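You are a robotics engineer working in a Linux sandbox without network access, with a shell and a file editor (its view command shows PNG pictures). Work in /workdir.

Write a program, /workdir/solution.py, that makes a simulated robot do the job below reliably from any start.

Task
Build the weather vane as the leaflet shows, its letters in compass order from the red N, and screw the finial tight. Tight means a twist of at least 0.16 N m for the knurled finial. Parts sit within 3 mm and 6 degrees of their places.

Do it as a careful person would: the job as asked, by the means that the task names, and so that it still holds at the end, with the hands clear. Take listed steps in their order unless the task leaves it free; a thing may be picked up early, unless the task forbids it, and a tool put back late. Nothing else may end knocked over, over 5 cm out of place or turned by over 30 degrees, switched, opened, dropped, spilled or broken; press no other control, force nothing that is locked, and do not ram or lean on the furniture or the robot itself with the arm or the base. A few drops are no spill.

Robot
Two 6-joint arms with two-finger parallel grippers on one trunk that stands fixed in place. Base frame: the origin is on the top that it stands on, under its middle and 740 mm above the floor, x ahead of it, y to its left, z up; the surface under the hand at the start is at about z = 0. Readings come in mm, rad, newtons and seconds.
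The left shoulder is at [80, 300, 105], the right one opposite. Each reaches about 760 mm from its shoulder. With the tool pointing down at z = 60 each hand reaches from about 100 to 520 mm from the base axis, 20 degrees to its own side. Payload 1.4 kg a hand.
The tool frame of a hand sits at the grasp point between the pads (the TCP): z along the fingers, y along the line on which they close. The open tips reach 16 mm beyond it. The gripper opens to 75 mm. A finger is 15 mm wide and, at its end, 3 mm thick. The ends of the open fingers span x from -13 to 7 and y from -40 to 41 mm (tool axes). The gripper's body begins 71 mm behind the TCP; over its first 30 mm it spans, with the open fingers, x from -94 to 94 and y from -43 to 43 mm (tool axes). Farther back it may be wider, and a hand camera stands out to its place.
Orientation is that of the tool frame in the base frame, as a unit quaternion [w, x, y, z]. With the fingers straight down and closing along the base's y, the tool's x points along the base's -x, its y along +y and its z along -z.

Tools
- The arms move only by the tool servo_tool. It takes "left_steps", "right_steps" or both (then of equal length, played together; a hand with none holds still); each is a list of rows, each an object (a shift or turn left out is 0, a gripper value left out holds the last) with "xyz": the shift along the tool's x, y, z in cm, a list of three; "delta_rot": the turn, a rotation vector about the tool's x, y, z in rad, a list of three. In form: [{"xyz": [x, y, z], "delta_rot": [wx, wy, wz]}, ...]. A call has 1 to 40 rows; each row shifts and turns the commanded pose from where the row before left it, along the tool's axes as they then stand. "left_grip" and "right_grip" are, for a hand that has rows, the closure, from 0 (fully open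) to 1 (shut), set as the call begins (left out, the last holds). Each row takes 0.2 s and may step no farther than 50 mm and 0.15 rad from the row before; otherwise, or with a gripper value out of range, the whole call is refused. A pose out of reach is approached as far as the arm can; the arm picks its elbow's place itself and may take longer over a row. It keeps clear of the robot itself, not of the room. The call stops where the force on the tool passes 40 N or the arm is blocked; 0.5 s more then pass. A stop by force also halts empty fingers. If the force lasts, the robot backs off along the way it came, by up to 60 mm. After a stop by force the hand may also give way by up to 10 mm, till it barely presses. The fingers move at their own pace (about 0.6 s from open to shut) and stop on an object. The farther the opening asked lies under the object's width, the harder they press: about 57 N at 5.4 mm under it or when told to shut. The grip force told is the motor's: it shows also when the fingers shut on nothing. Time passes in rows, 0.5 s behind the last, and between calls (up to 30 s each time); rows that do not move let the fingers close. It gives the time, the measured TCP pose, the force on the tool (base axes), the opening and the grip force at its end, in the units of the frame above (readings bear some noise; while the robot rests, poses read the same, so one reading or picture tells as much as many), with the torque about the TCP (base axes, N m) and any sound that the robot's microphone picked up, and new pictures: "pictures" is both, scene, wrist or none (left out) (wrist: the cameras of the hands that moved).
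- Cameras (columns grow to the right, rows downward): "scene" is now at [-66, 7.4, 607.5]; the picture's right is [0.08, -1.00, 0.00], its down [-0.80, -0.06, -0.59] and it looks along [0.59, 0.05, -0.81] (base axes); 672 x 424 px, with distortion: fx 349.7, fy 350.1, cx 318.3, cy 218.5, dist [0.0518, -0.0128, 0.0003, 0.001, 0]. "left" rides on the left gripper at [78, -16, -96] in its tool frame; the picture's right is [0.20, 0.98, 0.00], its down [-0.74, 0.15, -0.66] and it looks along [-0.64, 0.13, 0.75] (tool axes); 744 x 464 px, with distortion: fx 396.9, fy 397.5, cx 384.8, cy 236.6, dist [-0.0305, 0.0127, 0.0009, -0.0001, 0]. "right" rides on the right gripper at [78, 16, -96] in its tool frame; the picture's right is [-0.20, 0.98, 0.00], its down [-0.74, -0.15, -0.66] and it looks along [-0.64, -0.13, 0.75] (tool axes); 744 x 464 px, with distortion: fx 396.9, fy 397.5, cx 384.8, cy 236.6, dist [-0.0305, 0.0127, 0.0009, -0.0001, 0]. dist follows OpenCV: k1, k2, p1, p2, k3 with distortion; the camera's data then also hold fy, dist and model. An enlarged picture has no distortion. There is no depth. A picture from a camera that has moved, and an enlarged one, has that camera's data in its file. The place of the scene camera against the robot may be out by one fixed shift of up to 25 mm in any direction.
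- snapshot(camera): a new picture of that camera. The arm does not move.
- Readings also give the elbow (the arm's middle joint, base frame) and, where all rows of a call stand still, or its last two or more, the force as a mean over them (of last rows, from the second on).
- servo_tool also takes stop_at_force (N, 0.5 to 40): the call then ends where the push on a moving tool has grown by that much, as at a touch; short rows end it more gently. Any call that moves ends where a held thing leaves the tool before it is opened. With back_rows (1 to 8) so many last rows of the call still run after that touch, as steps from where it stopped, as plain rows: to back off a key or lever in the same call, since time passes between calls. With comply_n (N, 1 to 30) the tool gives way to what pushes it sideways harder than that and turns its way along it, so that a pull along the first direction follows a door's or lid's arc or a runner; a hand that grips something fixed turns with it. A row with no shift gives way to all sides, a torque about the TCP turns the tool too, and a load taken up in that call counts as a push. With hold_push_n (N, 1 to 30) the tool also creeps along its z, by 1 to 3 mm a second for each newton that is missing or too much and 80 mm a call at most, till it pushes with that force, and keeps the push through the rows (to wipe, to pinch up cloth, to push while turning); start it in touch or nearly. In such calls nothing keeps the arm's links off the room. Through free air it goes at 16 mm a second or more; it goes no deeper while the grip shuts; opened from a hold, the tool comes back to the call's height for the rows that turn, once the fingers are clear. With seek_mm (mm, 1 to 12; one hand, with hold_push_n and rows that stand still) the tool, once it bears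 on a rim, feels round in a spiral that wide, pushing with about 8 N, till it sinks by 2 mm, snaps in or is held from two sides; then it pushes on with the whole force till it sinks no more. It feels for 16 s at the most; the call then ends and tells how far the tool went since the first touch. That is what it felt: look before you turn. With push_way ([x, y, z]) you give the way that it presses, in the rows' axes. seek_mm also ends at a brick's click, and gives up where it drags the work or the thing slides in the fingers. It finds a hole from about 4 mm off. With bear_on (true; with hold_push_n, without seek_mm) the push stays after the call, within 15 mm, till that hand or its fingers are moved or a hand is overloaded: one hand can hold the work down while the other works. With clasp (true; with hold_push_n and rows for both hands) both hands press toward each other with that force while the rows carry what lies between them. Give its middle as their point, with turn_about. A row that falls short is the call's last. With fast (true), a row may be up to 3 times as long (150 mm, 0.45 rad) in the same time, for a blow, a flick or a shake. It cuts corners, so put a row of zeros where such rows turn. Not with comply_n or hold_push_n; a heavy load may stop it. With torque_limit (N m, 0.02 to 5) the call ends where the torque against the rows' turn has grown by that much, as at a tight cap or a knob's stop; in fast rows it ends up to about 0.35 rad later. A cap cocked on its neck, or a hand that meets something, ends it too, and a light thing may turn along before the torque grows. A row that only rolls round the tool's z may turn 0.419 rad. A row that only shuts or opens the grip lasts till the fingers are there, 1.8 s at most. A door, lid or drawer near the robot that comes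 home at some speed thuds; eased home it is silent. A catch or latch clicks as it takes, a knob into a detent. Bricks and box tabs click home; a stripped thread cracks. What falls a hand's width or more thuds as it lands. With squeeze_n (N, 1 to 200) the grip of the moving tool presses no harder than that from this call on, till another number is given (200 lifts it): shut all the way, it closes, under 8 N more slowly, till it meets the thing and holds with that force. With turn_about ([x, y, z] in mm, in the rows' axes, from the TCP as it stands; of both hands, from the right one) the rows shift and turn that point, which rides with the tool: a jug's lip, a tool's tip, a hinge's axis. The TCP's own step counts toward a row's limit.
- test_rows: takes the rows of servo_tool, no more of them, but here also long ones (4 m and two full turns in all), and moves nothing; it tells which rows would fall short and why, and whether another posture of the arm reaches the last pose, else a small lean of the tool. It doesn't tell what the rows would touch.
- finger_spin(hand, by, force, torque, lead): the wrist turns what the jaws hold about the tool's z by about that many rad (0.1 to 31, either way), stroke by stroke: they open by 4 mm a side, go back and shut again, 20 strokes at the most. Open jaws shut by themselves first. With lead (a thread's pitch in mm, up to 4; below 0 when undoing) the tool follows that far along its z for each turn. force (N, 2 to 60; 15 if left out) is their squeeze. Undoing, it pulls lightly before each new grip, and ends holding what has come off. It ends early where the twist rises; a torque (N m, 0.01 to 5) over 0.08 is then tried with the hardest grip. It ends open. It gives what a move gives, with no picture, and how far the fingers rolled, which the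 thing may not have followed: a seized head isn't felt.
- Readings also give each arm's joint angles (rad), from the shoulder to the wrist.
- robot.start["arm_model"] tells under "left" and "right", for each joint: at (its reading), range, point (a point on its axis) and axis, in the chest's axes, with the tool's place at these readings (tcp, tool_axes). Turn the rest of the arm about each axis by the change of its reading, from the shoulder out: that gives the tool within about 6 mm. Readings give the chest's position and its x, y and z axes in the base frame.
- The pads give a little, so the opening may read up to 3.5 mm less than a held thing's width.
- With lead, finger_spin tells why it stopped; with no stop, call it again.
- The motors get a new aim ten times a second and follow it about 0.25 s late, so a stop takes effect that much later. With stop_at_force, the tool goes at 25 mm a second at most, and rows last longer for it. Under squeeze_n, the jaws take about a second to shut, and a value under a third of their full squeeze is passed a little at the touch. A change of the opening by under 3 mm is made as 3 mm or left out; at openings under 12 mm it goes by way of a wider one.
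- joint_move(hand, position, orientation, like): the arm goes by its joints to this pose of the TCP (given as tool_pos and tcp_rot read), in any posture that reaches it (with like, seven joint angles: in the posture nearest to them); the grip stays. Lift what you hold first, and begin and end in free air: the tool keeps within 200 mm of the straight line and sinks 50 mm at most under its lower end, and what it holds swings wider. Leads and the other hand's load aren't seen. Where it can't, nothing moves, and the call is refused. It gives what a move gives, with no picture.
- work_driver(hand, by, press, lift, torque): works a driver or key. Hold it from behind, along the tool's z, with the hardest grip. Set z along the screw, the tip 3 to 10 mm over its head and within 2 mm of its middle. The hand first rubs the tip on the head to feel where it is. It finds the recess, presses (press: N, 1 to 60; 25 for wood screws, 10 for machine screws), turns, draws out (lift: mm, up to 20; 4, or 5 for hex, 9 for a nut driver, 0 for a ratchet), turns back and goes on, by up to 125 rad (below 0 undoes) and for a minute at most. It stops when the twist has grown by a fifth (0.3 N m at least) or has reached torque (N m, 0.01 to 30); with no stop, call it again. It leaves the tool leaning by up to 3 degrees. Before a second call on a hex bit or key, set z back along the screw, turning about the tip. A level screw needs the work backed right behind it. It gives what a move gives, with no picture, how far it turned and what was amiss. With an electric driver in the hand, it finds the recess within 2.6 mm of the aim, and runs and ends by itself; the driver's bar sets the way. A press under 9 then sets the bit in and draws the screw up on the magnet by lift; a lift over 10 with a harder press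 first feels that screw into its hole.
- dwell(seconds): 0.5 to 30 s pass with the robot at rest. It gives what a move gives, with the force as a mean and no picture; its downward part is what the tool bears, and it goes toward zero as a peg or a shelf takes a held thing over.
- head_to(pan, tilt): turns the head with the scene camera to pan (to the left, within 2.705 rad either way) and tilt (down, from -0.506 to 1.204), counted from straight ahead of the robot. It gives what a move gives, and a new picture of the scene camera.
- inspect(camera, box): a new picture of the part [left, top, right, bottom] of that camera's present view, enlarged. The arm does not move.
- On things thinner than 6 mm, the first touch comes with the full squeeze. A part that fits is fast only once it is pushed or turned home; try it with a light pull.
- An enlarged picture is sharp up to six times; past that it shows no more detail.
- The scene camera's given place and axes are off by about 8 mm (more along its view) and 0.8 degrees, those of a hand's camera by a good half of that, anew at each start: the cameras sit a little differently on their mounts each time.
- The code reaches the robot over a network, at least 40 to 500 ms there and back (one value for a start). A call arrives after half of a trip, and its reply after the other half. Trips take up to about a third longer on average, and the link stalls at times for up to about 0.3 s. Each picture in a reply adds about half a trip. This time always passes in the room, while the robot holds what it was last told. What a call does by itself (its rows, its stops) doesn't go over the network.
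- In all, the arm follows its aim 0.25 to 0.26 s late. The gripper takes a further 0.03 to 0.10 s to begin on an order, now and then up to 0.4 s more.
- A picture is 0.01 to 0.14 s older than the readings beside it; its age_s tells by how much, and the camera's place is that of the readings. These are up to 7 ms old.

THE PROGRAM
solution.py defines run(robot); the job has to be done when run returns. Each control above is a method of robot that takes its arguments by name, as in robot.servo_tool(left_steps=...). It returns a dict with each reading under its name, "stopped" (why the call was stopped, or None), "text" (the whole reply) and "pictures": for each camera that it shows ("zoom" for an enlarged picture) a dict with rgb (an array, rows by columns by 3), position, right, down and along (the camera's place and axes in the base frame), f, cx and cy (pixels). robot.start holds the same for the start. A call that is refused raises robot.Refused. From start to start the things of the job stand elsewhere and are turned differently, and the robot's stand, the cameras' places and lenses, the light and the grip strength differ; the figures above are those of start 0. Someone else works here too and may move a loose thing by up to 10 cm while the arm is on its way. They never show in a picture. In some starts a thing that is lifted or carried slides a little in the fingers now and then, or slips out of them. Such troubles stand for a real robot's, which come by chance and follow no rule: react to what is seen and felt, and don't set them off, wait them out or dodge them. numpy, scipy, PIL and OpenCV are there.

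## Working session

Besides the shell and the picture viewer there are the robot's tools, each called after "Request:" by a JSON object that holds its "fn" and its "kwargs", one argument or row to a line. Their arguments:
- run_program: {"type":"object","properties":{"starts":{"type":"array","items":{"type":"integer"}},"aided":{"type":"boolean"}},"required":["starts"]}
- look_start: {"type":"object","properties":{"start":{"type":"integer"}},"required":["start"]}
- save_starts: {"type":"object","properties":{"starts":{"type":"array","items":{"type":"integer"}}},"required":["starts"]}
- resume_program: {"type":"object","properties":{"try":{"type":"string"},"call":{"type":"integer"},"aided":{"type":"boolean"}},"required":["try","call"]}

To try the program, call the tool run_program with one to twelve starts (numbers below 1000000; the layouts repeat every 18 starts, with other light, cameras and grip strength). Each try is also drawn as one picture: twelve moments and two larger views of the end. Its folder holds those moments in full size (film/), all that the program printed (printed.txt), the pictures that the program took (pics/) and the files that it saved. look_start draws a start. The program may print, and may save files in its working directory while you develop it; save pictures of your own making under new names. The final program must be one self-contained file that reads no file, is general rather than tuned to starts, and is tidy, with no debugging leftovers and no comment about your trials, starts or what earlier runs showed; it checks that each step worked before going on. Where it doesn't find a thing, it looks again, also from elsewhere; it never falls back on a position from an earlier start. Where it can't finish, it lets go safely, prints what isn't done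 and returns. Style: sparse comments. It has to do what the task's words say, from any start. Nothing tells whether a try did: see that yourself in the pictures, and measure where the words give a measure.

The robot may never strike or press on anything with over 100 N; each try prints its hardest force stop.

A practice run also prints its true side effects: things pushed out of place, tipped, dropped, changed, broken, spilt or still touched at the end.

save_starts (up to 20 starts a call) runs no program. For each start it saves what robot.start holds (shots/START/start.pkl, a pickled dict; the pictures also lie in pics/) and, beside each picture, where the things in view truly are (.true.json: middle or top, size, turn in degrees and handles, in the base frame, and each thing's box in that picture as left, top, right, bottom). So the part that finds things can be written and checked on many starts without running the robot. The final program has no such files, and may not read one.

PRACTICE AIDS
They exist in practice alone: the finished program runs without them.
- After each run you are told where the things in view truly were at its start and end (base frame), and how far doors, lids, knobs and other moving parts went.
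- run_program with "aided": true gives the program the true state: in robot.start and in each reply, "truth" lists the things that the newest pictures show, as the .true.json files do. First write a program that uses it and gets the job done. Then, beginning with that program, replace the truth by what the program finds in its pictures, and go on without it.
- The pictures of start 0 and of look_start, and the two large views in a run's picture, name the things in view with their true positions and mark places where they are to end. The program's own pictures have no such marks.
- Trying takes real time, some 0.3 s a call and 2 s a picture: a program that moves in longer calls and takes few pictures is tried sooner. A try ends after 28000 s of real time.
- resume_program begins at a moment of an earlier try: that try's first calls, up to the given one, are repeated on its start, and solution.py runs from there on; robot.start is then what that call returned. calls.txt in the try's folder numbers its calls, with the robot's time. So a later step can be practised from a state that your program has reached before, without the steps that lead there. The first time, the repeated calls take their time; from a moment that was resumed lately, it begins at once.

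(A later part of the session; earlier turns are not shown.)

```bash
cd /workdir && cat src/i_plan.py src/l_build.py
```

```text
# ---------------------------------------------------------------- choosing grasps

PLAY, LEAD_PLAY, BACK, LIFT, HOVER, FIRST_STROKE = 5.5, 7.5, 36.0, 40.0, 25.0, 75 * DEG
TABLE = Frame(pose())


class Grasps:
    """Tool poses on a part, from families (pinched point, closing axes, width, depth in the fingers, step, cost)."""

    def __init__(self, kind, families, symmetries=(np.eye(4),)):
        poses, widths, costs = [], [], []
        P = kind.solid.P[::len(kind.solid.P) // 350 + 1]
        for point, axes, width, depth, step, cost in families:
            frames = np.array([np.c_[np.cross(y, z), y, z] for y in axes for z in [unit(np.cross(y, EX + 1e-6 * EZ))]])
            R = (frames[:, None, None] @ ry(np.arange(0, 360, step) * DEG)[:, None] @ rz(vec(0, PI))).reshape(-1, 3, 3)
            T = pose(point - R @ vec(-2, 0, depth), R)
            local = apply(inv(T), P)
            gaps = [hand_gaps(local, width + 2.4)[0] + 2] + [g for back in (0, 12, 25) for g in hand_gaps(local + (0, 0, back), width + 2 * PLAY)]
            T = T[np.min(gaps, (0, 2)) > 2]
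            poses.append(T)
            widths += [width] * len(T)
            costs += [cost] * len(T)
        self.T, self.width, self.cost, self.symmetries = np.concatenate(poses), np.array(widths), np.array(costs), np.array(symmetries)


def turns(n):
    return pose(R=rz(np.arange(n) * 2 * PI / n))


GRASPS = {}


def grasps_of(kind):
    if kind not in GRASPS:
        round_rod = [rx(a) @ EY for a in np.arange(0, 180, 10) * DEG]
        if kind in (LONG_SLEEVE, BRASS_SLEEVE):
            h = kind.solid.points[:, 2].max()
            grasps = Grasps(kind, [((0, 0, h - 6), [EY], 18, 9, 3, 0), ((0, 0, h - 16), [EY], 18, 9, 6, 1)],
                            [*turns(24), *(turns(24) @ pose((0, 0, h), rx(PI)))])
        elif kind in (HUB3, HUB4):
            families = [((23, 0, 14), [EY], 14.6, 10, 3, 0)] + [((0, 0, 14), [EY], 57.2, 10, 5, 1)] * (kind is HUB4)
            grasps = Grasps(kind, families, turns(round(2 * PI / kind.period)))
        elif kind is FINIAL:
            grasps = Grasps(kind, [((0, 0, 11.5), [EY], 28, 9, 5, 0)], turns(24))
        elif kind is FISH:
            grasps = Grasps(kind, [((0, 0, 15), [EY], 20, 9, 5, 0)] + [((x, 0, 13), round_rod, 6, 10, 15, x / 10) for x in (26, 45, 64)])
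        else:
            places = (16, 21.5, 27) if kind is CUP else (20, 30, 39)
            families = [((x, 0, 7), round_rod, 6, depth, 15, cost) for x in places for depth, cost in ((10.5, 0), (12.8, 1.5))]
            families += [((0, 0, 9), [EY], 12.5, 11, 10, 0), ((0, 0, -11), [EX, EY], 8, 12.5, 15, 5)]
            families += [((56.8, 0.5, 7), [ry(a * DEG) @ EZ for a in (-40, -20, 0, 20, 40)], 41.6, 12.5, 10, 7)] * (kind is CUP)
            grasps = Grasps(kind, families)
            grasps.cost = grasps.cost + 3 * abs(grasps.T[:, 2, 1]) * (kind is not CUP)
        GRASPS[kind] = grasps
    return GRASPS[kind]


def reach_cost(arm, poses, least=0.09):
    """For each candidate (last axis of a stack of poses), what it costs to come near the joints' limits."""
    Q = ik(arm.hand, np.asarray(poses))
    margin = arm.margin(Q).min(0)
    return np.where(margin > least, 60 * np.maximum(0, 0.35 - margin) ** 2 + arm.shyness(np.asarray(poses)).max(0), np.inf)


def room_cost(arm, poses, opening, obstacles):
    """For each candidate, what it costs to come near other things."""
    gap = np.full(len(opening), FAR)
    for T in poses:
        live = gap > 0.5
        gap[live] = np.minimum(gap[live], obstacles.of_arm(arm.hand, ik(arm.hand, T[live]), opening[live]))
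    return np.where(gap > 0.5, 12 * np.exp(-gap / 3.5) + 2 * np.exp(-gap / 15), np.inf)


def sight_cost(arm, poses, opening, mouths, eye):
    """For each site and grasp, what it costs that the hand hides the site from an eye."""
    P = mouths[:, None] + unit(eye - mouths)[:, None] * np.arange(12, 230, 18)[:, None]
    local = (P[:, None] - poses[..., None, :3, 3]) @ poses[..., :3, :3]
    return 2.0 * np.clip(1 - np.min(hand_gaps(local, opening[:, None], SIDE[arm.hand]), (0, 3)) / 10, 0, 1)


def cheapest(bound, rest):
    """Index and cost of the best candidate, given a cheap share of the cost and a function for the rest."""
    order, best = np.argsort(bound, axis=None), (None, np.inf)
    for k in range(0, np.isfinite(bound).sum(), 60):
        chunk = order[k:k + 60]
        if bound.flat[chunk[0]] + 0.2 + k / 250 >= best[1]:
            break
        cost = bound.flat[chunk] + rest(*np.unravel_index(chunk, bound.shape))
        if cost.min() < best[1]:
            best = np.unravel_index(chunk[cost.argmin()], bound.shape), cost.min()
    return best


class Site:
    """Where a part goes: its seat on a host, how far above that it begins to engage, and how it gets there."""

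    def __init__(self, host, seat, entry, way):
        self.host, self.seat, self.entry, self.way = host, seat, entry, way

    def goal(self, height=0.0):
        return self.host.world() @ shifted(self.seat, height * EZ)

    def mouth(self):
        return self.goal(self.entry * (self.way != 'peg'))[:3, 3]


class Plan:
    def __init__(self, cost=np.inf, **details):
        self.cost, self.turn = cost, 0.0
        self.__dict__.update(details)


def cheaper(plans):
    return min(plans, key=lambda plan: plan.cost, default=Plan())


def pick_options(bench, part, without=(), extra=()):
    """For each arm, the grasps that can take a part from where it is, with their costs and best symmetries."""
    grasps, options = grasps_of(part.kind), []
    tool = (part.world() @ grasps.symmetries)[:, None] @ grasps.T
    for arm in bench.rig.arms.values():
        cost = np.where(tool[..., 2, 2] < 0.2, grasps.cost, np.inf)
        live = np.isfinite(cost)
        cost[live] += reach_cost(arm, [tool[live], backed(tool[live], BACK), shifted(tool[live], LIFT * EZ)])
        live = np.isfinite(cost)
        poses = [tool[live], backed(tool[live], BACK / 2), backed(tool[live], BACK), shifted(tool[live], LIFT * EZ)]
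        opening = np.broadcast_to(grasps.width, cost.shape)[live] + 2 * PLAY
        cost[live] += room_cost(arm, poses, opening, bench.obstacles(arm, [part, *without], True, extra))
        live = np.isfinite(cost.min(0))
        if live.any():
            options.append((arm, grasps.T[live], grasps.width[live], cost.min(0)[live], grasps.symmetries[cost.argmin(0)[live]]))
    return options


def pick_cost(options):
    return min([costs.min() for _, _, _, costs, _ in options], default=np.inf)


def release_heights(arm, tool, opening, site, obstacles):
    """How far above its seat each grasp has to let go of a part that slides down the mast, and what the way costs."""
    heights, costs = np.full(len(tool), np.inf), np.full(len(tool), np.inf)
    live = np.ones(len(tool), bool)
    worst = np.zeros(len(tool))
    for height in [site.entry + HOVER, *np.linspace(site.entry - 12, 0, int(site.entry / 14) + 1)]:
        T = shifted(tool[live], height * EZ)
        poses = [T, backed(T, BACK)] if height < site.entry else [T]
        worst[live] = np.maximum(worst[live], room_cost(arm, poses, opening[live], obstacles) + reach_cost(arm, poses))
        cost = worst + 0.04 * height + 0.0008 * height ** 2 + (np.inf if height > site.entry else 0)
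        heights, costs = np.where(cost < costs, height, heights), np.minimum(cost, costs)
        live &= np.isfinite(worst)
    return heights, costs


def plan_transfer(bench, part, options, sites, without=()):
    """The best of some ways to hold a part, at the best of some sites."""
    site, goals, plans = sites[0], np.array([s.goal() for s in sites]), []
    for arm, grasps, widths, costs, symmetries in options:
        obstacles = bench.obstacles(arm, [part, *without], alone=True)
        tool = goals[:, None] @ grasps
        poses = [shifted(tool, (site.entry + HOVER) * EZ)]
        if site.way == 'screw':
            poses += [(goals @ pose(site.entry * EZ, rz(-a)))[:, None] @ grasps for a in np.linspace(0, FIRST_STROKE, 4)]
        elif site.way != 'slide':
            poses += [tool, backed(tool, BACK / 2), backed(tool, BACK)]
        bound = costs + reach_cost(arm, poses)
        if site.way != 'lay':
            bound += sight_cost(arm, shifted(tool, site.entry * EZ), widths, np.array([s.mouth() for s in sites]), bench.rig.scene.world()[:3, 3])
        heights = np.zeros(bound.shape)

        def rest(s, g):
            if site.way != 'slide':
                return room_cost(arm, [T[s, g] for T in poses], widths[g] + 2 * PLAY, obstacles)
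            heights[s, g], cost = release_heights(arm, tool[s, g], widths[g] + 2 * PLAY, site, obstacles)
            return cost

        best, cost = cheapest(bound, rest)
        if best:
            s, g = best
            plans.append(Plan(cost, arm=arm, part=part, symmetry=symmetries[g], grasp=grasps[g], width=widths[g], site=sites[s], height=heights[s, g]))
    return cheaper(plans)


def plan_with_turn(bench, part, options, sites):
    """The best transfer into a socket if its hub is first turned."""
    hub, turns_tried = sites[0].host, np.arange(-12, 12) * PI / 12
    start, plans = hub.T, []
    for turn in turns_tried:
        hub.T = start @ pose(R=rz(turn))
        plans.append(plan_transfer(bench, part, options, sites))
    hub.T = start
    costs = np.array([plan.cost for plan in plans])
    for plan, turn, *near in zip(plans, turns_tried, np.roll(costs, 1), np.roll(costs, -1)):
        plan.cost, plan.turn = np.mean(np.minimum(near + [plan.cost], plan.cost + 12)) + 2 + 1.2 * abs(turn), turn
    return cheaper(plans)


def plan_sweep(bench, hub, turn):
    """A loose hold on something that stands out from a hub, with which a hand can lead it round by turn."""
    riders, plans = bench.on(hub), []
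    swings = hub.world() @ pose(R=rz(np.linspace(0, turn, int(abs(turn) / 0.3) + 2))) @ inv(hub.world())
    for arm in bench.rig.arms.values():
        fixed = bench.obstacles(arm, riders + [hub], alone=True)
        for part in riders + [hub]:
            grasps, moving = grasps_of(part.kind), bench.obstacles(arm, [part], alone=True)
            G = (grasps.symmetries[:, None] @ grasps.T).reshape(-1, 4, 4)
            widths = np.tile(grasps.width, len(grasps.symmetries))
            tool = part.world() @ G
            lever = np.linalg.norm((tool[:, :3, 3] - hub.world()[:3, 3])[:, :2], axis=1)
            first = [tool, backed(tool, BACK / 2), backed(tool, BACK)]
            later = [S @ tool for S in swings[1:]] + [swings[-1] @ first[-1]]
            bound = np.where((abs(tool[:, 2, 1]) < 0.5) & (tool[:, 2, 2] < 0) & (widths < 15), 120 / (lever + 1) + 4 * abs(tool[:, 2, 1]), np.inf)
            live = np.isfinite(bound)
            bound[live] += reach_cost(arm, [T[live] for T in first + later])
            best, cost = cheapest(bound, lambda g: room_cost(arm, [T[g] for T in first], widths[g] + 2 * LEAD_PLAY, moving)
                                  + room_cost(arm, [T[g] for T in later], widths[g] + 2 * LEAD_PLAY, fixed))
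            if best:
                plans.append(Plan(cost, arm=arm, part=part, symmetry=np.eye(4), grasp=G[best], width=widths[best], turn=turn))
    return cheaper(plans)


def plan_put_down(bench, part, options, onward, seed):
    """The best way to lay a part on a free spot of the table, counting what the function onward says the next step costs."""
    rng, kind, plans = np.random.default_rng(seed), part.kind, []
    spots = rng.uniform((170, -380, 0), (480, 380, 0), (400, 3))
    poses = np.array([resting(kind, rz(rng.uniform(0, 2 * PI)) @ kind.rests[rng.integers(len(kind.rests))], spot) for spot in spots])
    room = bench.obstacles(bench.rig.arms['left'], [part]).of_load(kind.balls, poses)
    poses = poses[(room > 28) & (np.linalg.norm(spots - bench.foot.T[:3, 3], axis=1) > 120 + kind.solid.radius / 2)]
    state = part.T, part.parent
    for T in poses[:90] if options else []:
        plan = plan_transfer(bench, part, options, [Site(TABLE, T, 10.0, 'lay')])
        if plan.cost < cheaper(plans).cost:
            part.T, part.parent = T, None
            plan.cost += onward()
            part.T, part.parent = state
            plans += [plan] * int(np.isfinite(plan.cost))
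        if len(plans) > 7:
            break
    return cheaper(plans)


def plan_strokes(bench, finial):
    """The arm, grasp and range of angles that turn the finial farthest at a time, clear of the fish however it swings."""
    grasps, step, plans = grasps_of(FINIAL), 6 * DEG, []
    tool = (bench.foot.world() @ pose((0, 0, SEATS[-1] + 2)) @ turns(60))[:, None] @ grasps.T
    for arm in bench.rig.arms.values():
        obstacles = bench.obstacles(arm, [finial], alone=True, extra=bench.swept([FISH, CUP]))
        cost = np.where(tool[..., 2, 2] < 0, reach_cost(arm, [tool, shifted(tool, 10 * EZ)]), np.inf)
        live = cost < 2.5
        cost[live] += room_cost(arm, [tool[live]], np.full(live.sum(), 28 + 2 * PLAY), obstacles) / 2
        cost[~live] = np.inf
        for count in range(6, 31):
            worst = np.max([np.roll(cost, -k, 0) for k in range(count + 1)], 0)
            k, g = np.unravel_index(worst.argmin(), worst.shape)
            plans.append(Plan(worst[k, g] + 12 / (count * step), arm=arm, part=finial, symmetry=np.eye(4), grasp=grasps.T[g],
                              width=grasps.width[g], height=0.0, start=(k + count) * step, turn=count * step))
    return cheaper(plans)


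# ---------------------------------------------------------------- the job

EASY, FAIR, PATIENCE = 7.0, 15.0, 8


class Builder(Worker):
    def __init__(self, rig, bench):
        super().__init__(rig, bench)
        self.tight, self.searched, self.round = False, False, 0

    def due(self):
        """The host of the next parts by the leaflet, and their kinds."""
        bench = self.bench
        stack = bench.on(bench.foot)
        for hub in stack:
            riders = [t.kind for t in bench.on(hub)]
            if len(riders) < WAYS.get(hub.kind, 0):
                return hub, [CUP] if hub.kind is HUB3 else [kind for kind in LETTERS if kind not in riders]
        return bench.foot, list(STACK[len(stack):len(stack) + 1])

    def sites(self, kind, host):
        """Where a part of a kind may go on a host; on the foot, that is with any turn about the mast."""
        if host is self.bench.foot:
            seat = self.bench.seat_of(kind)
            entry, way = (MAST_TOP - seat[2, 3], 'screw' if kind is FINIAL else 'slide') if kind in STACK else (PEG, 'peg')
            return [Site(host, S @ seat, entry, way) for S in turns(24)]
        angles = np.arange(WAYS[host.kind]) * host.kind.period
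        for rider in self.bench.on(host):
            at = heading(rider.T[:3, 3])
            if kind is CUP:
                angles = angles[abs(wrap(angles - at)) > 0.5]
            else:
                angles = angles[abs(wrap(angles - at + (LETTERS.index(kind) - LETTERS.index(rider.kind)) * PI / 2)) < 0.5]
        return [Site(host, pose(R=rz(a)) @ SOCKET, PEG, 'peg') for a in angles]

    def overhang(self, kind):
        """What will stand out from the vane by the time that a part of a kind is taken."""
        level = self.bench.seat_of(kind)[2, 3]
        return self.bench.swept([k for k in (CUP, *LETTERS) if self.bench.seat_of(k)[2, 3] <= level and kind not in LETTERS], True)

    def onward_cost(self, part, without=(), early=False):
        """What it would cost to fit a part from where it lies, with its hub turned to suit."""
        bench, kind = self.bench, part.kind
        free = [t for t in bench.fitted() if kind not in STACK and any(s.kind is (HUB3 if kind is CUP else HUB4) for s in t.chain())]
        options = pick_options(bench, part, without, self.overhang(kind) if early else ())
        return plan_transfer(bench, part, options, self.sites(kind, bench.foot), [*free, *without]).cost

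    def risk(self, part):
        """What it will cost to pick a part up once the vane has grown."""
        return pick_cost(pick_options(self.bench, part, extra=self.overhang(part.kind)))

    def clearing(self, kinds):
        """The move, if any is needed, that takes a later part from where the growing vane would shut it in."""
        bench = self.bench
        for part in [t for t in bench.on(None) if t.kind in PARTS and t.kind not in kinds and t.clearings < 2]:
            later = self.risk(part)
            options = pick_options(bench, part) if later > 5.5 else []
            if pick_cost(options) + 1.5 < later:
                plan = plan_put_down(bench, part, options, lambda: self.onward_cost(part, early=True), self.round)
                if plan.cost < np.inf:
                    return plan
        return None

    def choose(self, parts, host):
        """The best next move: straight to the vane, after a turn of the hub, by way of the table, or clearing a neighbour."""
        bench = self.bench
        options = {part: pick_options(bench, part) for part in parts}
        best = cheaper(plan_transfer(bench, part, options[part], self.sites(part.kind, host)) for part in parts)
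        if best.cost > EASY and host is not bench.foot:
            for part in parts:
                plan = plan_with_turn(bench, part, options[part], self.sites(part.kind, host))
                best = cheaper([best, plan] if abs(plan.turn) > 0.1 else [best])
        for part in parts:
            if best.cost > FAIR:
                plan = plan_put_down(bench, part, options[part], lambda: self.onward_cost(part) + 3, self.round)
                best = cheaper([best, plan])
        for part in parts:
            near = [t for t in bench.on(None) if t.kind.rests and t.kind.leans and t not in parts and norm(t.middle() - part.middle()) < t.solid.radius + 110]
            for other in near if best.cost > FAIR else []:
                cost = self.onward_cost(part, [other])
                if cost + 5 < best.cost:
                    best = cheaper([best, plan_put_down(bench, other, pick_options(bench, other), lambda: cost + 3 + self.risk(other), self.round)])
        return best

    def choose_sweep(self, hub, turn):
        """Leads a hub through as much of a turn as a hand does well at once."""
        plans = [plan_sweep(self.bench, hub, turn / parts) for parts in (1, 1.5, 2, 3, 4.5) if parts == 1 or abs(turn / parts) > 0.3]
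        return min(plans, key=lambda plan: plan.cost + 5 * abs(turn / (plan.turn or 1e-6)))

    def begin(self):
        """Calibrates the hands' cameras, parks the arms and surveys the table."""
        for hand, arm in self.arms.items():
            arm.follow([vec(arm.q[0], -0.35, 1.7, 1.25, 0, 0)], 200)
            arm.sync()
            arm.follow([vec(-0.3 * SIDE[hand], -0.2, 1.9, 1.3, 0, 0)], 200, learn=0.7)
            self.calibrate_camera(arm)
            arm.follow([vec(SIDE[hand], -0.3, 1.5, 1.3, 0, 0), PARK[hand]], 220, learn=0.7)
        self.rig.turn_head(0.0, 0.9)
        self.bench.survey()
        for arm in self.arms.values():
            self.calibrate_arm(arm)

    def deliver(self, arm, host, kinds, wish=None):
        """Takes a held part to the vane if it is due and can get there, and else to the table."""
        bench, part = self.bench, arm.held
        if bench.on(host) and host is not bench.foot:
            self.find_hub(host, [self.arms[OTHER[arm.hand]]])
        options = [(arm, inv(part.T)[None], vec(arm.width), vec(0), np.eye(4)[None])]
        if wish and wish.site.way == 'lay':
            plan = plan_transfer(bench, part, options, [wish.site])
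        else:
            plan = plan_transfer(bench, part, options, self.sites(part.kind, host)) if part.kind in kinds else Plan()
        if plan.cost > (wish.cost if wish else 0) + FAIR:
            plan = cheaper([plan, plan_put_down(bench, part, options, lambda: 8 + min(40, self.onward_cost(part, early=True)), self.round)])
        if plan.cost == np.inf:
            raise Trouble(f'there is no place for the {part.kind.name}')
        note('DELIVER', plan.site.way, plan.cost, plan.height)  #dbg
        if plan.site.way == 'lay':
            self.lay(plan)
        else:
            self.place(plan, self.post_watcher(plan))

    def advance(self):
        """Makes the next move; gives False when there is none left."""
        bench = self.bench
        host, kinds = self.due()
        for arm in self.arms.values():
            if arm.held:
                self.deliver(arm, host, kinds if arm.fumbles < 2 else [])
                return True
        if not kinds:
            return self.finish()
        for part in bench.on(None):
            if part.kind in PARTS and not part.checked:
                self.examine(part)
                return True
        parts = [t for t in bench.on(None) if t.kind in kinds]
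        if bench.missing(PARTS) and not (parts and self.searched):
            self.searched = True
            self.look_around()
            if not any(t.kind in kinds for t in bench.on(None)):
                raise Trouble(f'the {kinds[0].name} is not found')
            return True
        plan = host is not bench.foot and self.clearing(kinds) or self.choose(parts, host)
        if plan.cost == np.inf:
            parts[0].checked = False
            raise Trouble(f'no hand gets at the {parts[0].kind.name}')
        note('PLAN', plan.part.kind.name, plan.arm.hand, plan.site.way, plan.cost, plan.width, plan.height, plan.turn / DEG)  #dbg
        if plan.turn:
            sweep = self.choose_sweep(host, plan.turn)
            if sweep.cost == np.inf:
                raise Trouble(f'no hand can turn the {host.kind.name}')
            self.sweep(host, sweep)
        else:
            plan.part.clearings += plan.part.kind not in kinds
            if plan.site.way != 'lay':
                self.post_watcher(plan)
            self.pick(plan)
            self.deliver(plan.arm, host, kinds, plan)
        return True

    def finish(self):
        """Screws the finial tight and looks the vane over; gives True if something is left to do."""
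        bench = self.bench
        if not self.tight:
            self.screw(bench.on(bench.foot)[-1])
            self.tight = True
        for arm in self.arms.values():
            self.park(arm)
        for hub in bench.on(bench.foot):
            for rider in bench.on(hub):
                rider.checked = False
        bench.review()
        return bool(self.due()[1])

    def get_clear(self, arm):
        """Lets go of nothing but air, and draws a hand back from whatever it is near."""
        if arm.held and arm.opening < arm.width - 4.2:
            self.bench.things.remove(arm.held)
            arm.held = None
        if not arm.held and arm.opening < arm.width + PLAY:
            arm.grip(arm.width + 2 * PLAY)
        if self.bench.obstacles(arm).of_arm(arm.hand, arm.q[None], arm.opening, arm.load())[0] < 12:
            if arm.held:
                over_mast = norm((arm.held.world() - self.bench.foot.T)[:2, 3]) < 8
                arm.follow(arm.line(shifted(arm.frame.T, max(25, (MAST_TOP + 15 - arm.held.world()[2, 3]) * over_mast) * EZ)), 50)
            else:
                self.back_off(arm)

    def recover(self):
        """Gets the hands clear and looks at everything anew."""
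        for step in (self.get_clear, self.park):
            for arm in self.arms.values():
                step(arm)
        self.bench.review()

    def build(self):
        """Works till the vane is complete or nothing gets better; gives what is left undone."""
        troubles, most, failed = 0, 0, None
        for self.round in range(self.round, 150):
            try:
                if self.bench.sight is None:
                    self.begin()
                elif failed:
                    self.recover()
                failed = None
                checkpoint(self)  #dbg
                if not self.advance():
                    return None
            except Exception as trouble:
                note('TROUBLE', trouble if isinstance(trouble, Trouble) else traceback.format_exc())  #dbg
                failed, troubles = str(trouble), troubles + 1
                arm, q = self.rig.aim
                arm.mishaps.append(fk(arm.hand, q))
                for arm in self.arms.values():
                    arm.fumbles += 1
            count = len(self.bench.fitted())
            most, troubles = max(most, count), troubles * (count <= most)
            if troubles > PATIENCE:
                break
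        return failed or 'the moves ran out'

    def give_up(self):
        """Lays down what is held and parks the arms."""
        for arm in self.arms.values():
            for step in (self.get_clear, lambda arm: arm.held and self.deliver(arm, self.bench.foot, []), self.park):
                try:
                    step(arm)
                except Exception as trouble:
                    print(f'The {arm.hand} hand is not clear: {trouble}')


def run(robot):
    robot = Counted(robot)  #dbg
    rig = Rig(robot)
    builder = Builder(rig, Bench(rig))
    why = builder.build()
    if why:
        builder.give_up()
        undone = Counter(PARTS) - Counter(t.kind for t in builder.bench.fitted())
        print(f'Stopped: {why}.')
        print('Not fitted:', ', '.join(kind.name for kind in undone.elements()) or 'nothing', '- the finial is', 'tight.' if builder.tight else 'not tight.')
    else:
        print('The weather vane is built and its finial is tight.')
    note('END', why, rig.reply['time_s'])  #dbg
```

```bash
cd /workdir && cat src/j_look.py src/e_fit.py
```

```text
# ---------------------------------------------------------------- moving about and looking

NEW_POSE, NEAR_POSE, AT_REST = (6, 6, 6, 3, 3, 3), (2, 2, 2, 0.8, 0.8, 0.8), (1.4, 1.4, 1.4, 0.5, 0.5, 0.5)


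def camera_turns(view, things, span):
    """Some turns of a camera, the likeliest first, that bring the outlines of things onto edges."""
    outlines = [Outline(view, t, things, int(t.solid.radius), False) for t in things]
    if sum(len(o.P) for o in outlines) < 20:
        return []
    u, normal, weight = (np.concatenate([getattr(o, name) for o in outlines]) for name in ('u', 'normal', 'weight'))
    rays = np.c_[u - view.centre, np.full(len(u), view.f)]
    sectors = np.round(heading(normal) / (PI / 8)).astype(int) % 8
    maps = view.edge_maps(4)
    swings = np.linspace(-span, span, 2 * int(span / 0.01) + 1)
    turns = np.stack(grid(swings, swings, swings[::2]), 1)
    scores = []
    for R in np.array_split(Rot.from_rotvec(turns).as_matrix(), len(swings)):
        x, y = np.clip((view.pixels(rays @ R) + 0.5) / 4, 0, view.size // 4 - 1).astype(int).T
        scores.append(weight @ maps[sectors[:, None], y, x])
    scores, found = np.concatenate(scores) * (1 - 0.1 * (turns ** 2).sum(1) / span ** 2), []
    for _ in range(6):
        found.append(turns[scores.argmax()])
        scores[np.linalg.norm(turns - found[-1], axis=1) < 2 * DEG] = 0
    return found


def rocked(kind, angles):
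    """Turns of a part about its own axes, by some degrees either way, that leave most of its edges near their places."""
    return [turning(rot(axis * angle * DEG), kind.solid.P.mean(0)) for angle in angles for axis in (EY, -EY, EX, -EX, EZ, -EZ)]


class Observer:
    def __init__(self, rig, bench):
        self.rig, self.bench, self.arms = rig, bench, rig.arms

    def travel(self, arm, goal, opening=None, clear=True):
        """Takes an arm to a posture; the other arm is parked first if it is in the way."""
        bench, width, load = self.bench, opening or arm.opening, arm.load()
        self.rig.aim = arm, goal
        shared, alone = (bench.obstacles(arm, alone=a).of_arm(arm.hand, goal[None], width, load)[0] for a in (False, True))
        if alone < -2 or arm.margin(goal) < 0.01:
            raise Trouble(f'the {arm.hand} arm has no room where it has to go')
        path = find_path(arm.hand, arm.q, goal, bench.obstacles(arm), width, load) if shared >= min(alone, 15) else None
        if path is None and clear:
            self.park(self.arms[OTHER[arm.hand]], False)
            return self.travel(arm, goal, opening, False)
        if path is None:
            raise Trouble(f'the {arm.hand} arm finds no free way')
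        arm.follow(path[1:], 170, learn=0.5, **arm.jaws(opening))

    def arrive(self, arm, T, away, opening=None):
        """Takes a hand to T and locates it. Where that is narrow, it first stops short, along the vector away, and locates it there."""
        Q = ik(arm.hand, shifted(T, np.arange(4)[:, None] * 20 * away))
        room = self.bench.obstacles(arm, alone=True).of_arm(arm.hand, Q, opening or arm.opening, arm.load())
        k = np.argmax(np.minimum(room, 16) - np.arange(4) - 50 * (arm.margin(Q) < 0.05))
        self.rig.aim = arm, Q[0]
        if room[0] < -2 or arm.margin(Q[0]) < 0.01:
            raise Trouble(f'the {arm.hand} arm has no room where it has to go')
        self.travel(arm, Q[k], opening)
        if k:
            self.locate(arm)
            arm.come(T, -20 * k * away, 60)
        return self.locate(arm)

    def park(self, arm, clear=True):
        if norm(arm.q - PARK[arm.hand]) > 0.15:
            self.travel(arm, PARK[arm.hand], clear=clear)

    def calibrate_camera(self, arm):
        """Finds where a hand's camera sits against its fingers."""
        pairs = []
        for opening in (25, OPEN):
            arm.grip(opening)
            tips = [(x, y * (opening / 2 + 8), z) for x in (-25, 7) for y in (-1, 1) for z in (-20, 16)]
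            view = self.rig.look(arm.hand, apply(arm.frame.T, tips), 10)
            view.blockers = []
            pairs += [(view, Frame(finger.T, arm.frame, solid=finger.solid)) for finger in arm.fingers]
        fit = Fit([], [], search=10, pairs=pairs, loose={arm.mount: (4, 4, 4, 0.4, 0.4, 0.4)})
        note('mount', arm.hand, fit.support(), arm.mount.T[:3, 3])  #dbg

    def calibrate_arm(self, arm):
        """Learns an arm's reading error from postures high over the large things."""
        large = [t for t in self.bench.things if t.kind.colour in ('green', 'wood')]
        for thing in sorted(large, key=lambda t: -SIDE[arm.hand] * t.T[1, 3]):
            Q, _, cost = self.posts(arm, thing.T[:3, 3], (380, 440, 500), (36, 46, 56))
            if np.isfinite(cost.min()):
                self.travel(arm, Q[cost.argmin()])
                view, seen = self.locate(arm)
                if seen and thing.kind is CUP_RACK:
                    self.check_rack(arm, view, thing, seen)
        self.park(arm)

    def check_rack(self, arm, view, rack, seen):
        """Finds which way round the cup rack stands."""
        start, found = rack.T, []
        for turn in (0, PI):
            rack.T = start @ pose(R=rz(turn))
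            fit = Fit([view, self.bench.sight.view], list({rack, *seen}), 0, WIDE_REACHES, 300, others=self.bench.things, loose={rack: FLAT, arm.frame: NEW_POSE})
            found.append((fit.support(rack), rack.T, arm.frame.T))
            fit.undo()
        note('rack', [f[0] for f in found])  #dbg
        _, rack.T, arm.frame.T = max(found, key=lambda f: f[0])
        arm.learn()

    def locate(self, arm):
        """Finds a hand's true pose from the known things that its camera sees; gives the view and those things."""
        view = self.rig.enlarge(arm.hand, vec(0, 0), self.rig.size(arm.hand))
        dump(self, [arm], [view], [], {}, 0, ())  #dbg
        return view, self.locate_in(arm, view)

    def locate_in(self, arm, view):
        eye, start = view.frame.world(), arm.frame.T
        near = [t for t in self.bench.things if t.kind is not LEAFLET and all(t is not a.held for a in self.arms.values())
                and view.inside(view.project(t.balls()[:, :3])).mean() > 0.05 and norm(t.middle() - eye[:3, 3]) < 700]
        best = 0, start, []
        for turn in camera_turns(view, near, (5 if arm.fixes else 10) * DEG):
            arm.frame.T = turning(rot(eye[:3, :3] @ turn), eye[:3, 3]) @ start
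            arm.frame.expect(start, NEW_POSE if arm.fixes else 2 * vec(*NEW_POSE))
            fit = Fit([view], near, search=18, reaches=(9, 7, 5, 3.5, 2.5, 1.8), most=110, others=[arm.held] * bool(arm.held))
            sure = [t for t in near if fit.support(t) > 0.5]
            if sum(map(fit.seen, sure)) > 150 and (len(sure) > 1 or apart(start, arm.frame.T)[0] < 9):
                best = max(best, (fit.support(), arm.frame.T, sure), key=lambda b: b[0])
            if best[0] > 0.65:
                break
        note('locate', arm.hand, best[0], len(near), len(best[2]), vec(*apart(start, best[1])) / (1, DEG))  #dbg
        arm.frame.T = best[1] if best[0] > 0.5 else start
        show('locate', [view], near)  #dbg
        if best[0] > 0.5:
            arm.learn()
        arm.update()
        return best[2] if best[0] > 0.5 else []

    def views_of(self, arms, P, spare):
        return [self.rig.look(camera, P, spare) for camera in ['scene'] + [arm.hand for arm in arms]]

    def measure(self, arms, views, bodies, loose, search=3.0, context=()):
        """Fits bodies and hands to views from the scene camera and the cameras of some arms, the working one first."""
        dump(self, arms, views, bodies, loose, search, context)  #dbg
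        pairs = list(context) + [(view, body) for view in views for body in bodies]
        pairs += [(view, finger) for view in views for finger in arms[0].fingers if view.frame is not arms[0].mount]
        others = [t for t in self.bench.things if t not in bodies]
        loose = {**{arm.frame: AT_REST for arm in arms}, arms[0].frame: NEAR_POSE, **loose}
        fit = Fit([], bodies, search, (3.5, 2.5, 1.6, 1.0, 0.7) if search > 4 else (2.0, 1.3, 0.9, 0.7), 240, pairs, others, loose)
        note('measure', [(b.kind.name[:6], [f'{fit.support(b, view=v):.2f}/{fit.seen(b, view=v):.0f}' for v in views]) for b in bodies],  #dbg
             [np.r_[f.T[:3, 3] - T[:3, 3], apart(f.T, T)[1] / DEG] for f, T in fit.before.items()])  #dbg
        show('measure', views, bodies + arms[0].fingers)  #dbg
        return fit

    def posts(self, arm, target, distances, rises):
        """Postures, the present one first, from which a hand's camera would face a point; the camera's poses; their costs."""
        distance, azimuth, rise = grid(distances, np.arange(-2.2, 2.21, 0.2) + heading(target - BASE[arm.hand]), vec(*rises) * DEG)
        R = tool_rot(azimuth, 62 * DEG - rise)
        sight = (rz(azimuth) @ ry(rise))[..., 0]
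        Q = ik(arm.hand, pose(target - sight * distance[:, None] - R @ arm.mount.T[:3, 3], R))
        Q = np.vstack([arm.q, Q[arm.margin(Q) > 0.17]])
        eyes = fk(arm.hand, Q) @ arm.mount.T
        ray = target - eyes[:, :3, 3]
        fit = (unit(ray) * (fk(arm.hand, Q)[:, :3, :3] @ ry(-28 * DEG) @ EZ)).sum(1) > 0.992
        obstacles = self.bench.obstacles(arm, alone=True, extra=self.bench.swept([CUP, FISH, *LETTERS]))
        fit[fit] = obstacles.of_arm(arm.hand, Q[fit], OPEN) > 24
        cost = np.linalg.norm(ray, axis=1) / 250 + 2 * (unit(ray) @ unit(target - self.rig.scene.world()[:3, 3])) ** 2
        return Q, eyes[:, :3, 3], np.where(fit, cost + arm.shyness(fk(arm.hand, Q)), np.inf)

    def hidden_share(self, eyes, P, blockers):
        """For each eye, the share of some points that is hidden by solids at their poses."""
        shares = np.zeros(len(eyes))
        for k, eye in enumerate(eyes):
            shares[k] = np.any([solid.hides(apply(inv(T), eye), apply(inv(T), P), grow=1) for solid, T in blockers] + [0 * P[:, 0]], 0).mean()
        return shares

    def look_out(self, P, distances, part=None):
        """Takes a free hand to where its camera sees some points well; gives the arm and its view of the table."""
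        options, target = [], P.mean(0)
        blockers = [(t.solid, t.world()) for t in self.bench.things if t is not part and norm(t.middle() - target) < t.solid.radius + 120]
        for arm in [a for a in self.arms.values() if a.held is None]:
            Q, eyes, cost = self.posts(arm, target, distances, (30, 42, 54, 66))
            live = np.argsort(cost)[:min(50, np.isfinite(cost).sum())]
            cost[live] += 5 * self.hidden_share(eyes[live], P, blockers)
            if part and part.kind is FISH:
                cost[live] += 4 - 4 * abs(unit(eyes[live] - target) @ part.T[:3, 1])
            options += [(cost[k], arm, Q[k]) for k in live]
        if not options:
            return None, None
        _, arm, q = min(options, key=lambda o: o[0])
        self.travel(arm, q, OPEN)
        return arm, Sight(self.locate(arm)[0], self.bench.wall)

    def examine(self, part):
        """Looks at a loose part from close by and takes the pose that fits this and the scene camera's picture best."""
        bench, kind = self.bench, part.kind
        part.checked, seen = True, Thing(kind, part.T)
        arm, close = self.look_out(apply(part.T, core_of(kind)[::3]), (180, 220, 270, 330), part)
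        if arm is None:
            return
        others = [t for t in bench.things if t is not part and (t.parent or norm(t.middle() - part.middle()) < t.solid.radius + 160)]
        sights, starts = [close, bench.sight][:2 - part.disturbed], [part.T]
        frees = [sight.free(kind.colour, others, BASES) for sight in sights]
        for sight, free in zip(sights, frees):
            around = free & sight.mask(np.r_[part.middle(), kind.solid.radius / 2 + 20][None])
            for seed in sight.seeds(around, 8.0, 1):
                starts += [t.T for leaning in (False, True) for _, t in sight.best(kind, seed, free, others, leaning)[:3]]

        def rated(T):
            thing = Thing(kind, T)
            fit = Fit([s.view for s in sights], [thing], 14, WIDE_REACHES[1:], 200, others=others, loose={thing: (10, 10, 8, 10, 10, 10), arm.frame: AT_REST})
            ratings = []
            for sight, free, outline in zip(sights, frees, fit.outlines):
                thing.quality = sight.quality(outline, others)
                ratings.append(sight.rate(thing, free, others))
            result = np.average(ratings, weights=(2, 1)[:len(sights)]), thing.T, arm.frame.T
            fit.undo()
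            return result

        found = [rated(T) for T in starts]
        for _ in range(2):
            rating, T, _ = max(found, key=lambda f: f[0])
            found += [rated(T @ S) for S in rocked(kind, (13, 28))] if 0.25 < rating < 0.62 else []
        part.quality, T, arm.frame.T = max(found, key=lambda f: f[0])
        note('examine', kind.name, [f[0] for f in found], vec(*apart(part.T, T)) / (1, DEG), T[:3, 3], T[2, :3])  #dbg
        part.T = T
        show('examine', [s.view for s in sights], [part])  #dbg
        if part.quality < 0.4:
            bench.things.remove(part)
            bench.ghosts = bench.ghosts[-2:] + [seen]
            raise Trouble(f'the {kind.name} is not where it was seen')
        arm.learn()
        if kind is FISH:
            self.right_way_up(arm, part)

    def right_way_up(self, arm, fish):
        """The fish's eye is above its middle line."""
        view = self.rig.look(arm.hand, apply(fish.T, [(x, 0, z) for x in (-70, -20) for z in (-5, 31)]), 6)
        flipped = fish.T @ pose((0, 0, 26), rx(PI))
        patch = np.stack(grid(np.arange(-8, 8.1, 0.5), [0], np.arange(-5, 5.1, 0.5)), 1) + (-36, 0, 13)
        u = view.project(apply(fish.T, patch)).astype(np.float32)
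        light = cv2.remap(view.smooth[..., 0], u[:, :1], u[:, 1:], cv2.INTER_LINEAR)[:, 0]
        dark = light < 0.6 * np.median(light)
        note('eye', dark.sum(), patch[dark].mean(0) if dark.any() else '')  #dbg
        show('eye', [view], [fish])  #dbg
        if dark.sum() > 6 and patch[dark, 2].mean() < 12:
            fish.T = flipped

    def look_around(self):
        """Searches the table with the hands' cameras till all parts are known."""
        bench = self.bench
        behind = bench.sight.view.on_level(bench.sight.view.project(apply(bench.foot.T, (0, 0, 100))), 0)
        for spot in [behind, bench.foot.T[:3, 3]] + [vec(x, y, 0) for x in (480, 230) for y in (0, 260, -260, 450, -450)]:
            if not bench.missing(PARTS):
                return
            arm, sight = self.look_out(spot + ring(50, 5, 8), (280, 340, 400))
            if arm:
                known = list(bench.things)
                bench.hunt(sight)
                for thing in bench.things:
                    thing.disturbed |= thing not in known
                show('around', [sight.view], bench.things)  #dbg


# ---------------------------------------------------------------- fitting solids to pictures

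class Frame:
    """A pose relative to a parent. With sigma (mm, then degrees; the parent's axes) a fit may move it."""

    def __init__(self, T, parent=None, sigma=None, solid=None):
        self.T, self.parent, self.solid = T, parent, solid
        self.expect(T, sigma)

    def expect(self, T, sigma):
        self.mean = T
        self.sigma = None if sigma is None else np.r_[sigma[:3], np.radians(sigma[3:])]

    def chain(self):
        return [self] + (self.parent.chain() if self.parent else [])

    def world(self):
        return self.parent.world() @ self.T if self.parent else self.T


class View:
    """An undistorted picture, the frame of its camera, and the things that may block its sight."""

    def __init__(self, rgb, f, centre, frame, blockers=(), inner=0.5):
        self.rgb, self.f, self.centre, self.frame = rgb, f, np.asarray(centre, float), frame
        self.blockers, self.inner = list(blockers), inner
        self.size = vec(rgb.shape[1], rgb.shape[0])
        self.smooth = cv2.GaussianBlur(rgb.astype(np.float32), (0, 0), 0.8)
        fine = np.linalg.norm(np.diff(self.smooth[::4], axis=1), axis=2)
        self.floor = max(1.2, 2.5 * float(np.median(fine)))
        self.maps = {}

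    def pixels(self, C):
        return C[..., :2] / np.maximum(C[..., 2:], 1.0) * self.f + self.centre

    def project(self, P):
        return self.pixels(apply(inv(self.frame.world()), P))

    def ray(self, u):
        T = self.frame.world()
        return T[:3, 3], unit(np.insert((np.asarray(u) - self.centre) / self.f, 2, 1.0, -1)) @ T[:3, :3].T

    def on_level(self, u, z):
        o, d = self.ray(u)
        return o + d * (z - o[2]) / d[..., 2:]

    def inside(self, u, border=3):
        return ((u >= border) & (u < self.size - border)).all(-1)

    def edge_maps(self, scale):
        """Edge strength in eight directions, shrunk by scale and spread by a pixel."""
        if scale not in self.maps:
            small = cv2.resize(self.smooth, None, fx=1 / scale, fy=1 / scale, interpolation=cv2.INTER_AREA)
            gx, gy = cv2.Sobel(small, cv2.CV_32F, 1, 0) / 8, cv2.Sobel(small, cv2.CV_32F, 0, 1) / 8
            xx, xy, yy = (gx * gx).sum(2), (gx * gy).sum(2), (gy * gy).sum(2)
            g = np.sqrt(xx + yy)
            angle = 0.5 * np.arctan2(2 * xy, xx - yy)
            ridge = np.clip(g / (cv2.GaussianBlur(g, (0, 0), 2.0) + 0.5 * self.floor) - 0.7, 0, 1)
            strength = ridge * g / (g + 1.5 * self.floor)
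            maps = [cv2.GaussianBlur(cv2.dilate(strength * np.cos(angle - k * PI / 8) ** 8, np.ones((2, 2))),
                                     (0, 0), 0.7) for k in range(8)]
            self.maps[scale] = np.stack(maps).astype(np.float32)
        return self.maps[scale]


class Outline:
    """The edge points of one body that one view can see."""

    def __init__(self, view, body, others=(), most=500, self_hiding=True):
        solid, W, cam = body.solid, body.world(), view.frame.world()
        M = inv(cam) @ W
        eye = inv(M)[:3, 3]
        i, rim = solid.edges_from(eye)
        C = apply(M, solid.P[i])
        u = view.pixels(C)
        t = view.pixels(C + solid.tangent[i] @ M[:3, :3].T * 0.1) - u
        span = np.linalg.norm(t, axis=1) * np.maximum(C[:, 2], 1.0) / view.f * 10
        k = np.nonzero(view.inside(u) & (C[:, 2] > 20) & (span > 0.3))[0]
        share = max(1.0, len(k) / most)
        k = k[(np.arange(int(len(k) / share)) * share).astype(int)]
        self.whole = float((solid.length[i[k]] * span[k]).sum()) * share
        if self_hiding and len(k):
            k = k[~solid.hides(eye, solid.P[i[k]], solid.owner[i[k]])]
        for other, grow in [(b, 0.2) for b in others if b is not body] + view.blockers:
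            if len(k) and other is not body:
                O = inv(other.world())
                k = k[~other.solid.hides(apply(O, cam[:3, 3]), apply(O @ W, solid.P[i[k]]), grow=grow)]
        self.view, self.body = view, body
        self.P, self.u, self.rim = solid.P[i[k]], u[k], rim[k]
        t = t[k] / np.linalg.norm(t[k], axis=1)[:, None]
        self.normal = np.c_[-t[:, 1], t[:, 0]]
        outward = view.pixels(C[k] + (solid.na + solid.nb)[i[k]] @ M[:3, :3].T * 0.1) - self.u
        self.normal[(outward * self.normal).sum(1) < 0] *= -1
        self.mm = C[k, 2] / view.f
        self.weight = solid.length[i[k]] * span[k] * share * np.where(self.rim, 1.0, view.inner)
        self.shift = np.zeros(2)

    def scores(self, scale, reach):
        """How well the outline lies on edges, for every shift of up to reach cells either way."""
        maps = self.view.edge_maps(scale)
        _, h, w = maps.shape
        k = np.round(np.arctan2(self.normal[:, 1], self.normal[:, 0]) / (PI / 8)).astype(int) % 8
        c = np.round((self.u + 0.5) / scale).astype(int)
        d = np.arange(-reach, reach + 1)
        x, y = np.clip(c[:, :1] + d, 0, w - 1), np.clip(c[:, 1:] + d, 0, h - 1)
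        found = maps.ravel()[((k * h)[:, None] + y)[:, :, None] * w + x[:, None, :]]
        return np.tensordot(self.weight.astype(np.float32), found, 1)

    def match(self, reach_mm):
        """Finds for each point the likeliest edge along its normal."""
        view, n = self.view, self.normal
        if not len(n):
            self.target, self.found = np.zeros(0), np.zeros(0)
            return
        reach = max(2.0, reach_mm / float(np.median(self.mm)))
        s = np.arange(-math.ceil(reach) - 2, math.ceil(reach) + 3, dtype=np.float32)
        t = np.c_[n[:, 1], -n[:, 0]]
        line = (self.u + self.shift)[:, None] + n[:, None] * s[:, None]

        def colours(side):
            grid = (line + t[:, None] * side).astype(np.float32)
            return cv2.remap(view.smooth, grid[..., 0], grid[..., 1], cv2.INTER_LINEAR, borderMode=cv2.BORDER_REPLICATE)

        a, b, c = colours(-1.5), colours(0.0), colours(1.5)
        mean = (a + b + c) / 3
        g = np.linalg.norm(mean[:, 2:] - mean[:, :-2], axis=2) / 2
        across = np.linalg.norm(a - c, axis=2)[:, 2:-2] / 3
        lo, mid, hi = g[:, :-2], g[:, 1:-1], g[:, 2:]
        peak = (mid >= lo) & (mid > hi) & (mid > view.floor) & (across < 0.55 * mid + 0.3 * view.floor)
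        worth = peak * mid / (mid + 4 * view.floor) * np.exp(-(s[2:-2] / reach) ** 2)
        r, j = np.arange(len(n)), worth.argmax(1)
        lo, mid, hi = lo[r, j], mid[r, j], hi[r, j]
        fine = np.clip(0.5 * (lo - hi) / np.minimum(lo - 2 * mid + hi, -1e-6), -0.5, 0.5)
        self.target = ((self.u + self.shift) * n).sum(1) + s[2:-2][j] + fine
        self.found = peak[r, j] * mid / (mid + 1.5 * view.floor)

    def misses(self):
        """Distances (mm) from the matched edges, with the points and their gradients in the world."""
        cam = self.view.frame.world()
        X = apply(self.body.world(), self.P)
        C = apply(inv(cam), X)
        r = ((self.view.pixels(C) * self.normal).sum(1) - self.target) * self.mm
        g = np.c_[self.normal, -(self.normal * C[:, :2]).sum(1) / C[:, 2]]
        return r, X, g @ cam[:3, :3].T

    def support(self):
        """The share of the outline that lies on an edge."""
        if not len(self.P):
            return 0.0
        r = self.misses()[0]
        good = (self.found > 0) * np.exp(-(r / (0.3 + 0.9 * self.mm)) ** 4)
        return float((good * self.weight).sum() / self.weight.sum())


class Fit:
    """Moves the free frames till the edges of the bodies lie on the edges in the views."""

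    def __init__(self, views, bodies, search=0.0, reaches=(2.5, 1.8, 1.2, 0.8, 0.6), most=500, pairs=None, others=(), loose=None):
        self.before = {frame: frame.T for frame in loose or {}}
        for frame in self.before:
            frame.expect(frame.T, loose[frame])
        self.pairs = pairs or [(v, b) for v in views for b in bodies]
        frames = [f for v, b in self.pairs for f in v.frame.chain() + b.chain() if f.sigma is not None]
        self.frames = list(dict.fromkeys(frames))
        for k, reach in enumerate(reaches):
            self.outlines = [Outline(v, b, list(bodies) + list(others), most) for v, b in self.pairs]
            if k == 0 and search:
                self.find_shifts(search)
            for o in self.outlines:
                o.match(reach)
            if k == 0 and search:
                self.step(None)
            for _ in range(3):
                self.step(reach)
        for frame in self.before:
            frame.expect(frame.T, None)

    def undo(self):
        for frame, T in self.before.items():
            frame.T = T

    def find_shifts(self, search):
        """Bodies that can only move together against a camera are looked for together."""
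        groups = {}
        for o in self.outlines:
            if len(o.P) > 5:
                apart = set(o.view.frame.chain()) ^ set(o.body.chain())
                loose = frozenset(f for f in apart if f.sigma is not None and f.sigma[:3].max() > 1.5)
                if loose:
                    groups.setdefault((o.view, loose), []).append(o)
        for group in groups.values():
            mm = float(np.median(np.concatenate([o.mm for o in group])))
            scale = int(np.clip(round(max(0.55, search / 25) / mm), 1, 6))
            reach = max(2, int(search / mm / scale))
            d = np.arange(-reach, reach + 1)
            total = sum(o.scores(scale, reach) for o in group) * (1 - 0.12 * (d ** 2 + d[:, None] ** 2) / reach ** 2)
            y, x = np.unravel_index(total.argmax(), total.shape)
            for o in group:
                o.shift = vec(d[x], d[y]) * scale

    def step(self, reach):
        n = 6 * len(self.frames)
        H, b = np.zeros((n, n)), np.zeros(n)
        worlds = [f.world() for f in self.frames]
        for o in self.outlines:
            if not len(o.P):
                continue
            r, X, g = o.misses()
            w = o.weight * o.found / 12.0 / (0.1 ** 2 + (0.35 * o.mm) ** 2)
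            if reach:
                w = w / (1 + (r / (0.25 * reach + 0.4 * o.mm)) ** 2) ** 2
            J = np.zeros((len(r), n))
            for k, (f, W) in enumerate(zip(self.frames, worlds)):
                sign = (f in o.body.chain()) - (f in o.view.frame.chain())
                if sign:
                    J[:, 6 * k:6 * k + 3] = sign * g @ W[:3, :3]
                    J[:, 6 * k + 3:6 * k + 6] = sign * np.cross(X - W[:3, 3], g) @ W[:3, :3]
            H += J.T @ (J * w[:, None])
            b += J.T @ (w * r)
        for k, f in enumerate(self.frames):
            A = np.kron(np.eye(2), f.T[:3, :3]) / f.sigma[:, None]
            H[6 * k:6 * k + 6, 6 * k:6 * k + 6] += A.T @ A
            b[6 * k:6 * k + 6] += A.T @ (offset(f.mean, f.T) / f.sigma)
        self.H = H
        if n:
            d = -np.linalg.solve(H, b)
            for k, f in enumerate(self.frames):
                f.T = f.T @ pose(d[6 * k:6 * k + 3], rot(d[6 * k + 3:6 * k + 6]))

    def chosen(self, bodies, view):
        return [o for o in self.outlines if (not bodies or o.body in bodies) and view in (None, o.view)]

    def support(self, *bodies, view=None):
        """The share of the outlines, of some bodies or of all, that lies on edges."""
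        return sum(o.support() * o.weight.sum() for o in self.chosen(bodies, view)) / max(self.seen(*bodies, view=view), 1e-9)

    def seen(self, *bodies, view=None):
        """Length (mm) of outline in sight."""
        return sum(o.weight.sum() for o in self.chosen(bodies, view))

    def doubt(self, body, point, against=None):
        """Covariance of where a point of a body lies, in the world or against another frame."""
        X = apply(body.world(), point)
        J = np.zeros((3, len(self.H)))
        for k, f in enumerate(self.frames):
            sign = (f in body.chain()) - (against is not None and f in against.chain())
            W = f.world()
            J[:, 6 * k:6 * k + 3] = sign * W[:3, :3]
            J[:, 6 * k + 3:6 * k + 6] = sign * np.cross(W[:3, :3].T, X - W[:3, 3]).T
        return J @ np.linalg.solve(self.H, J.T)
```

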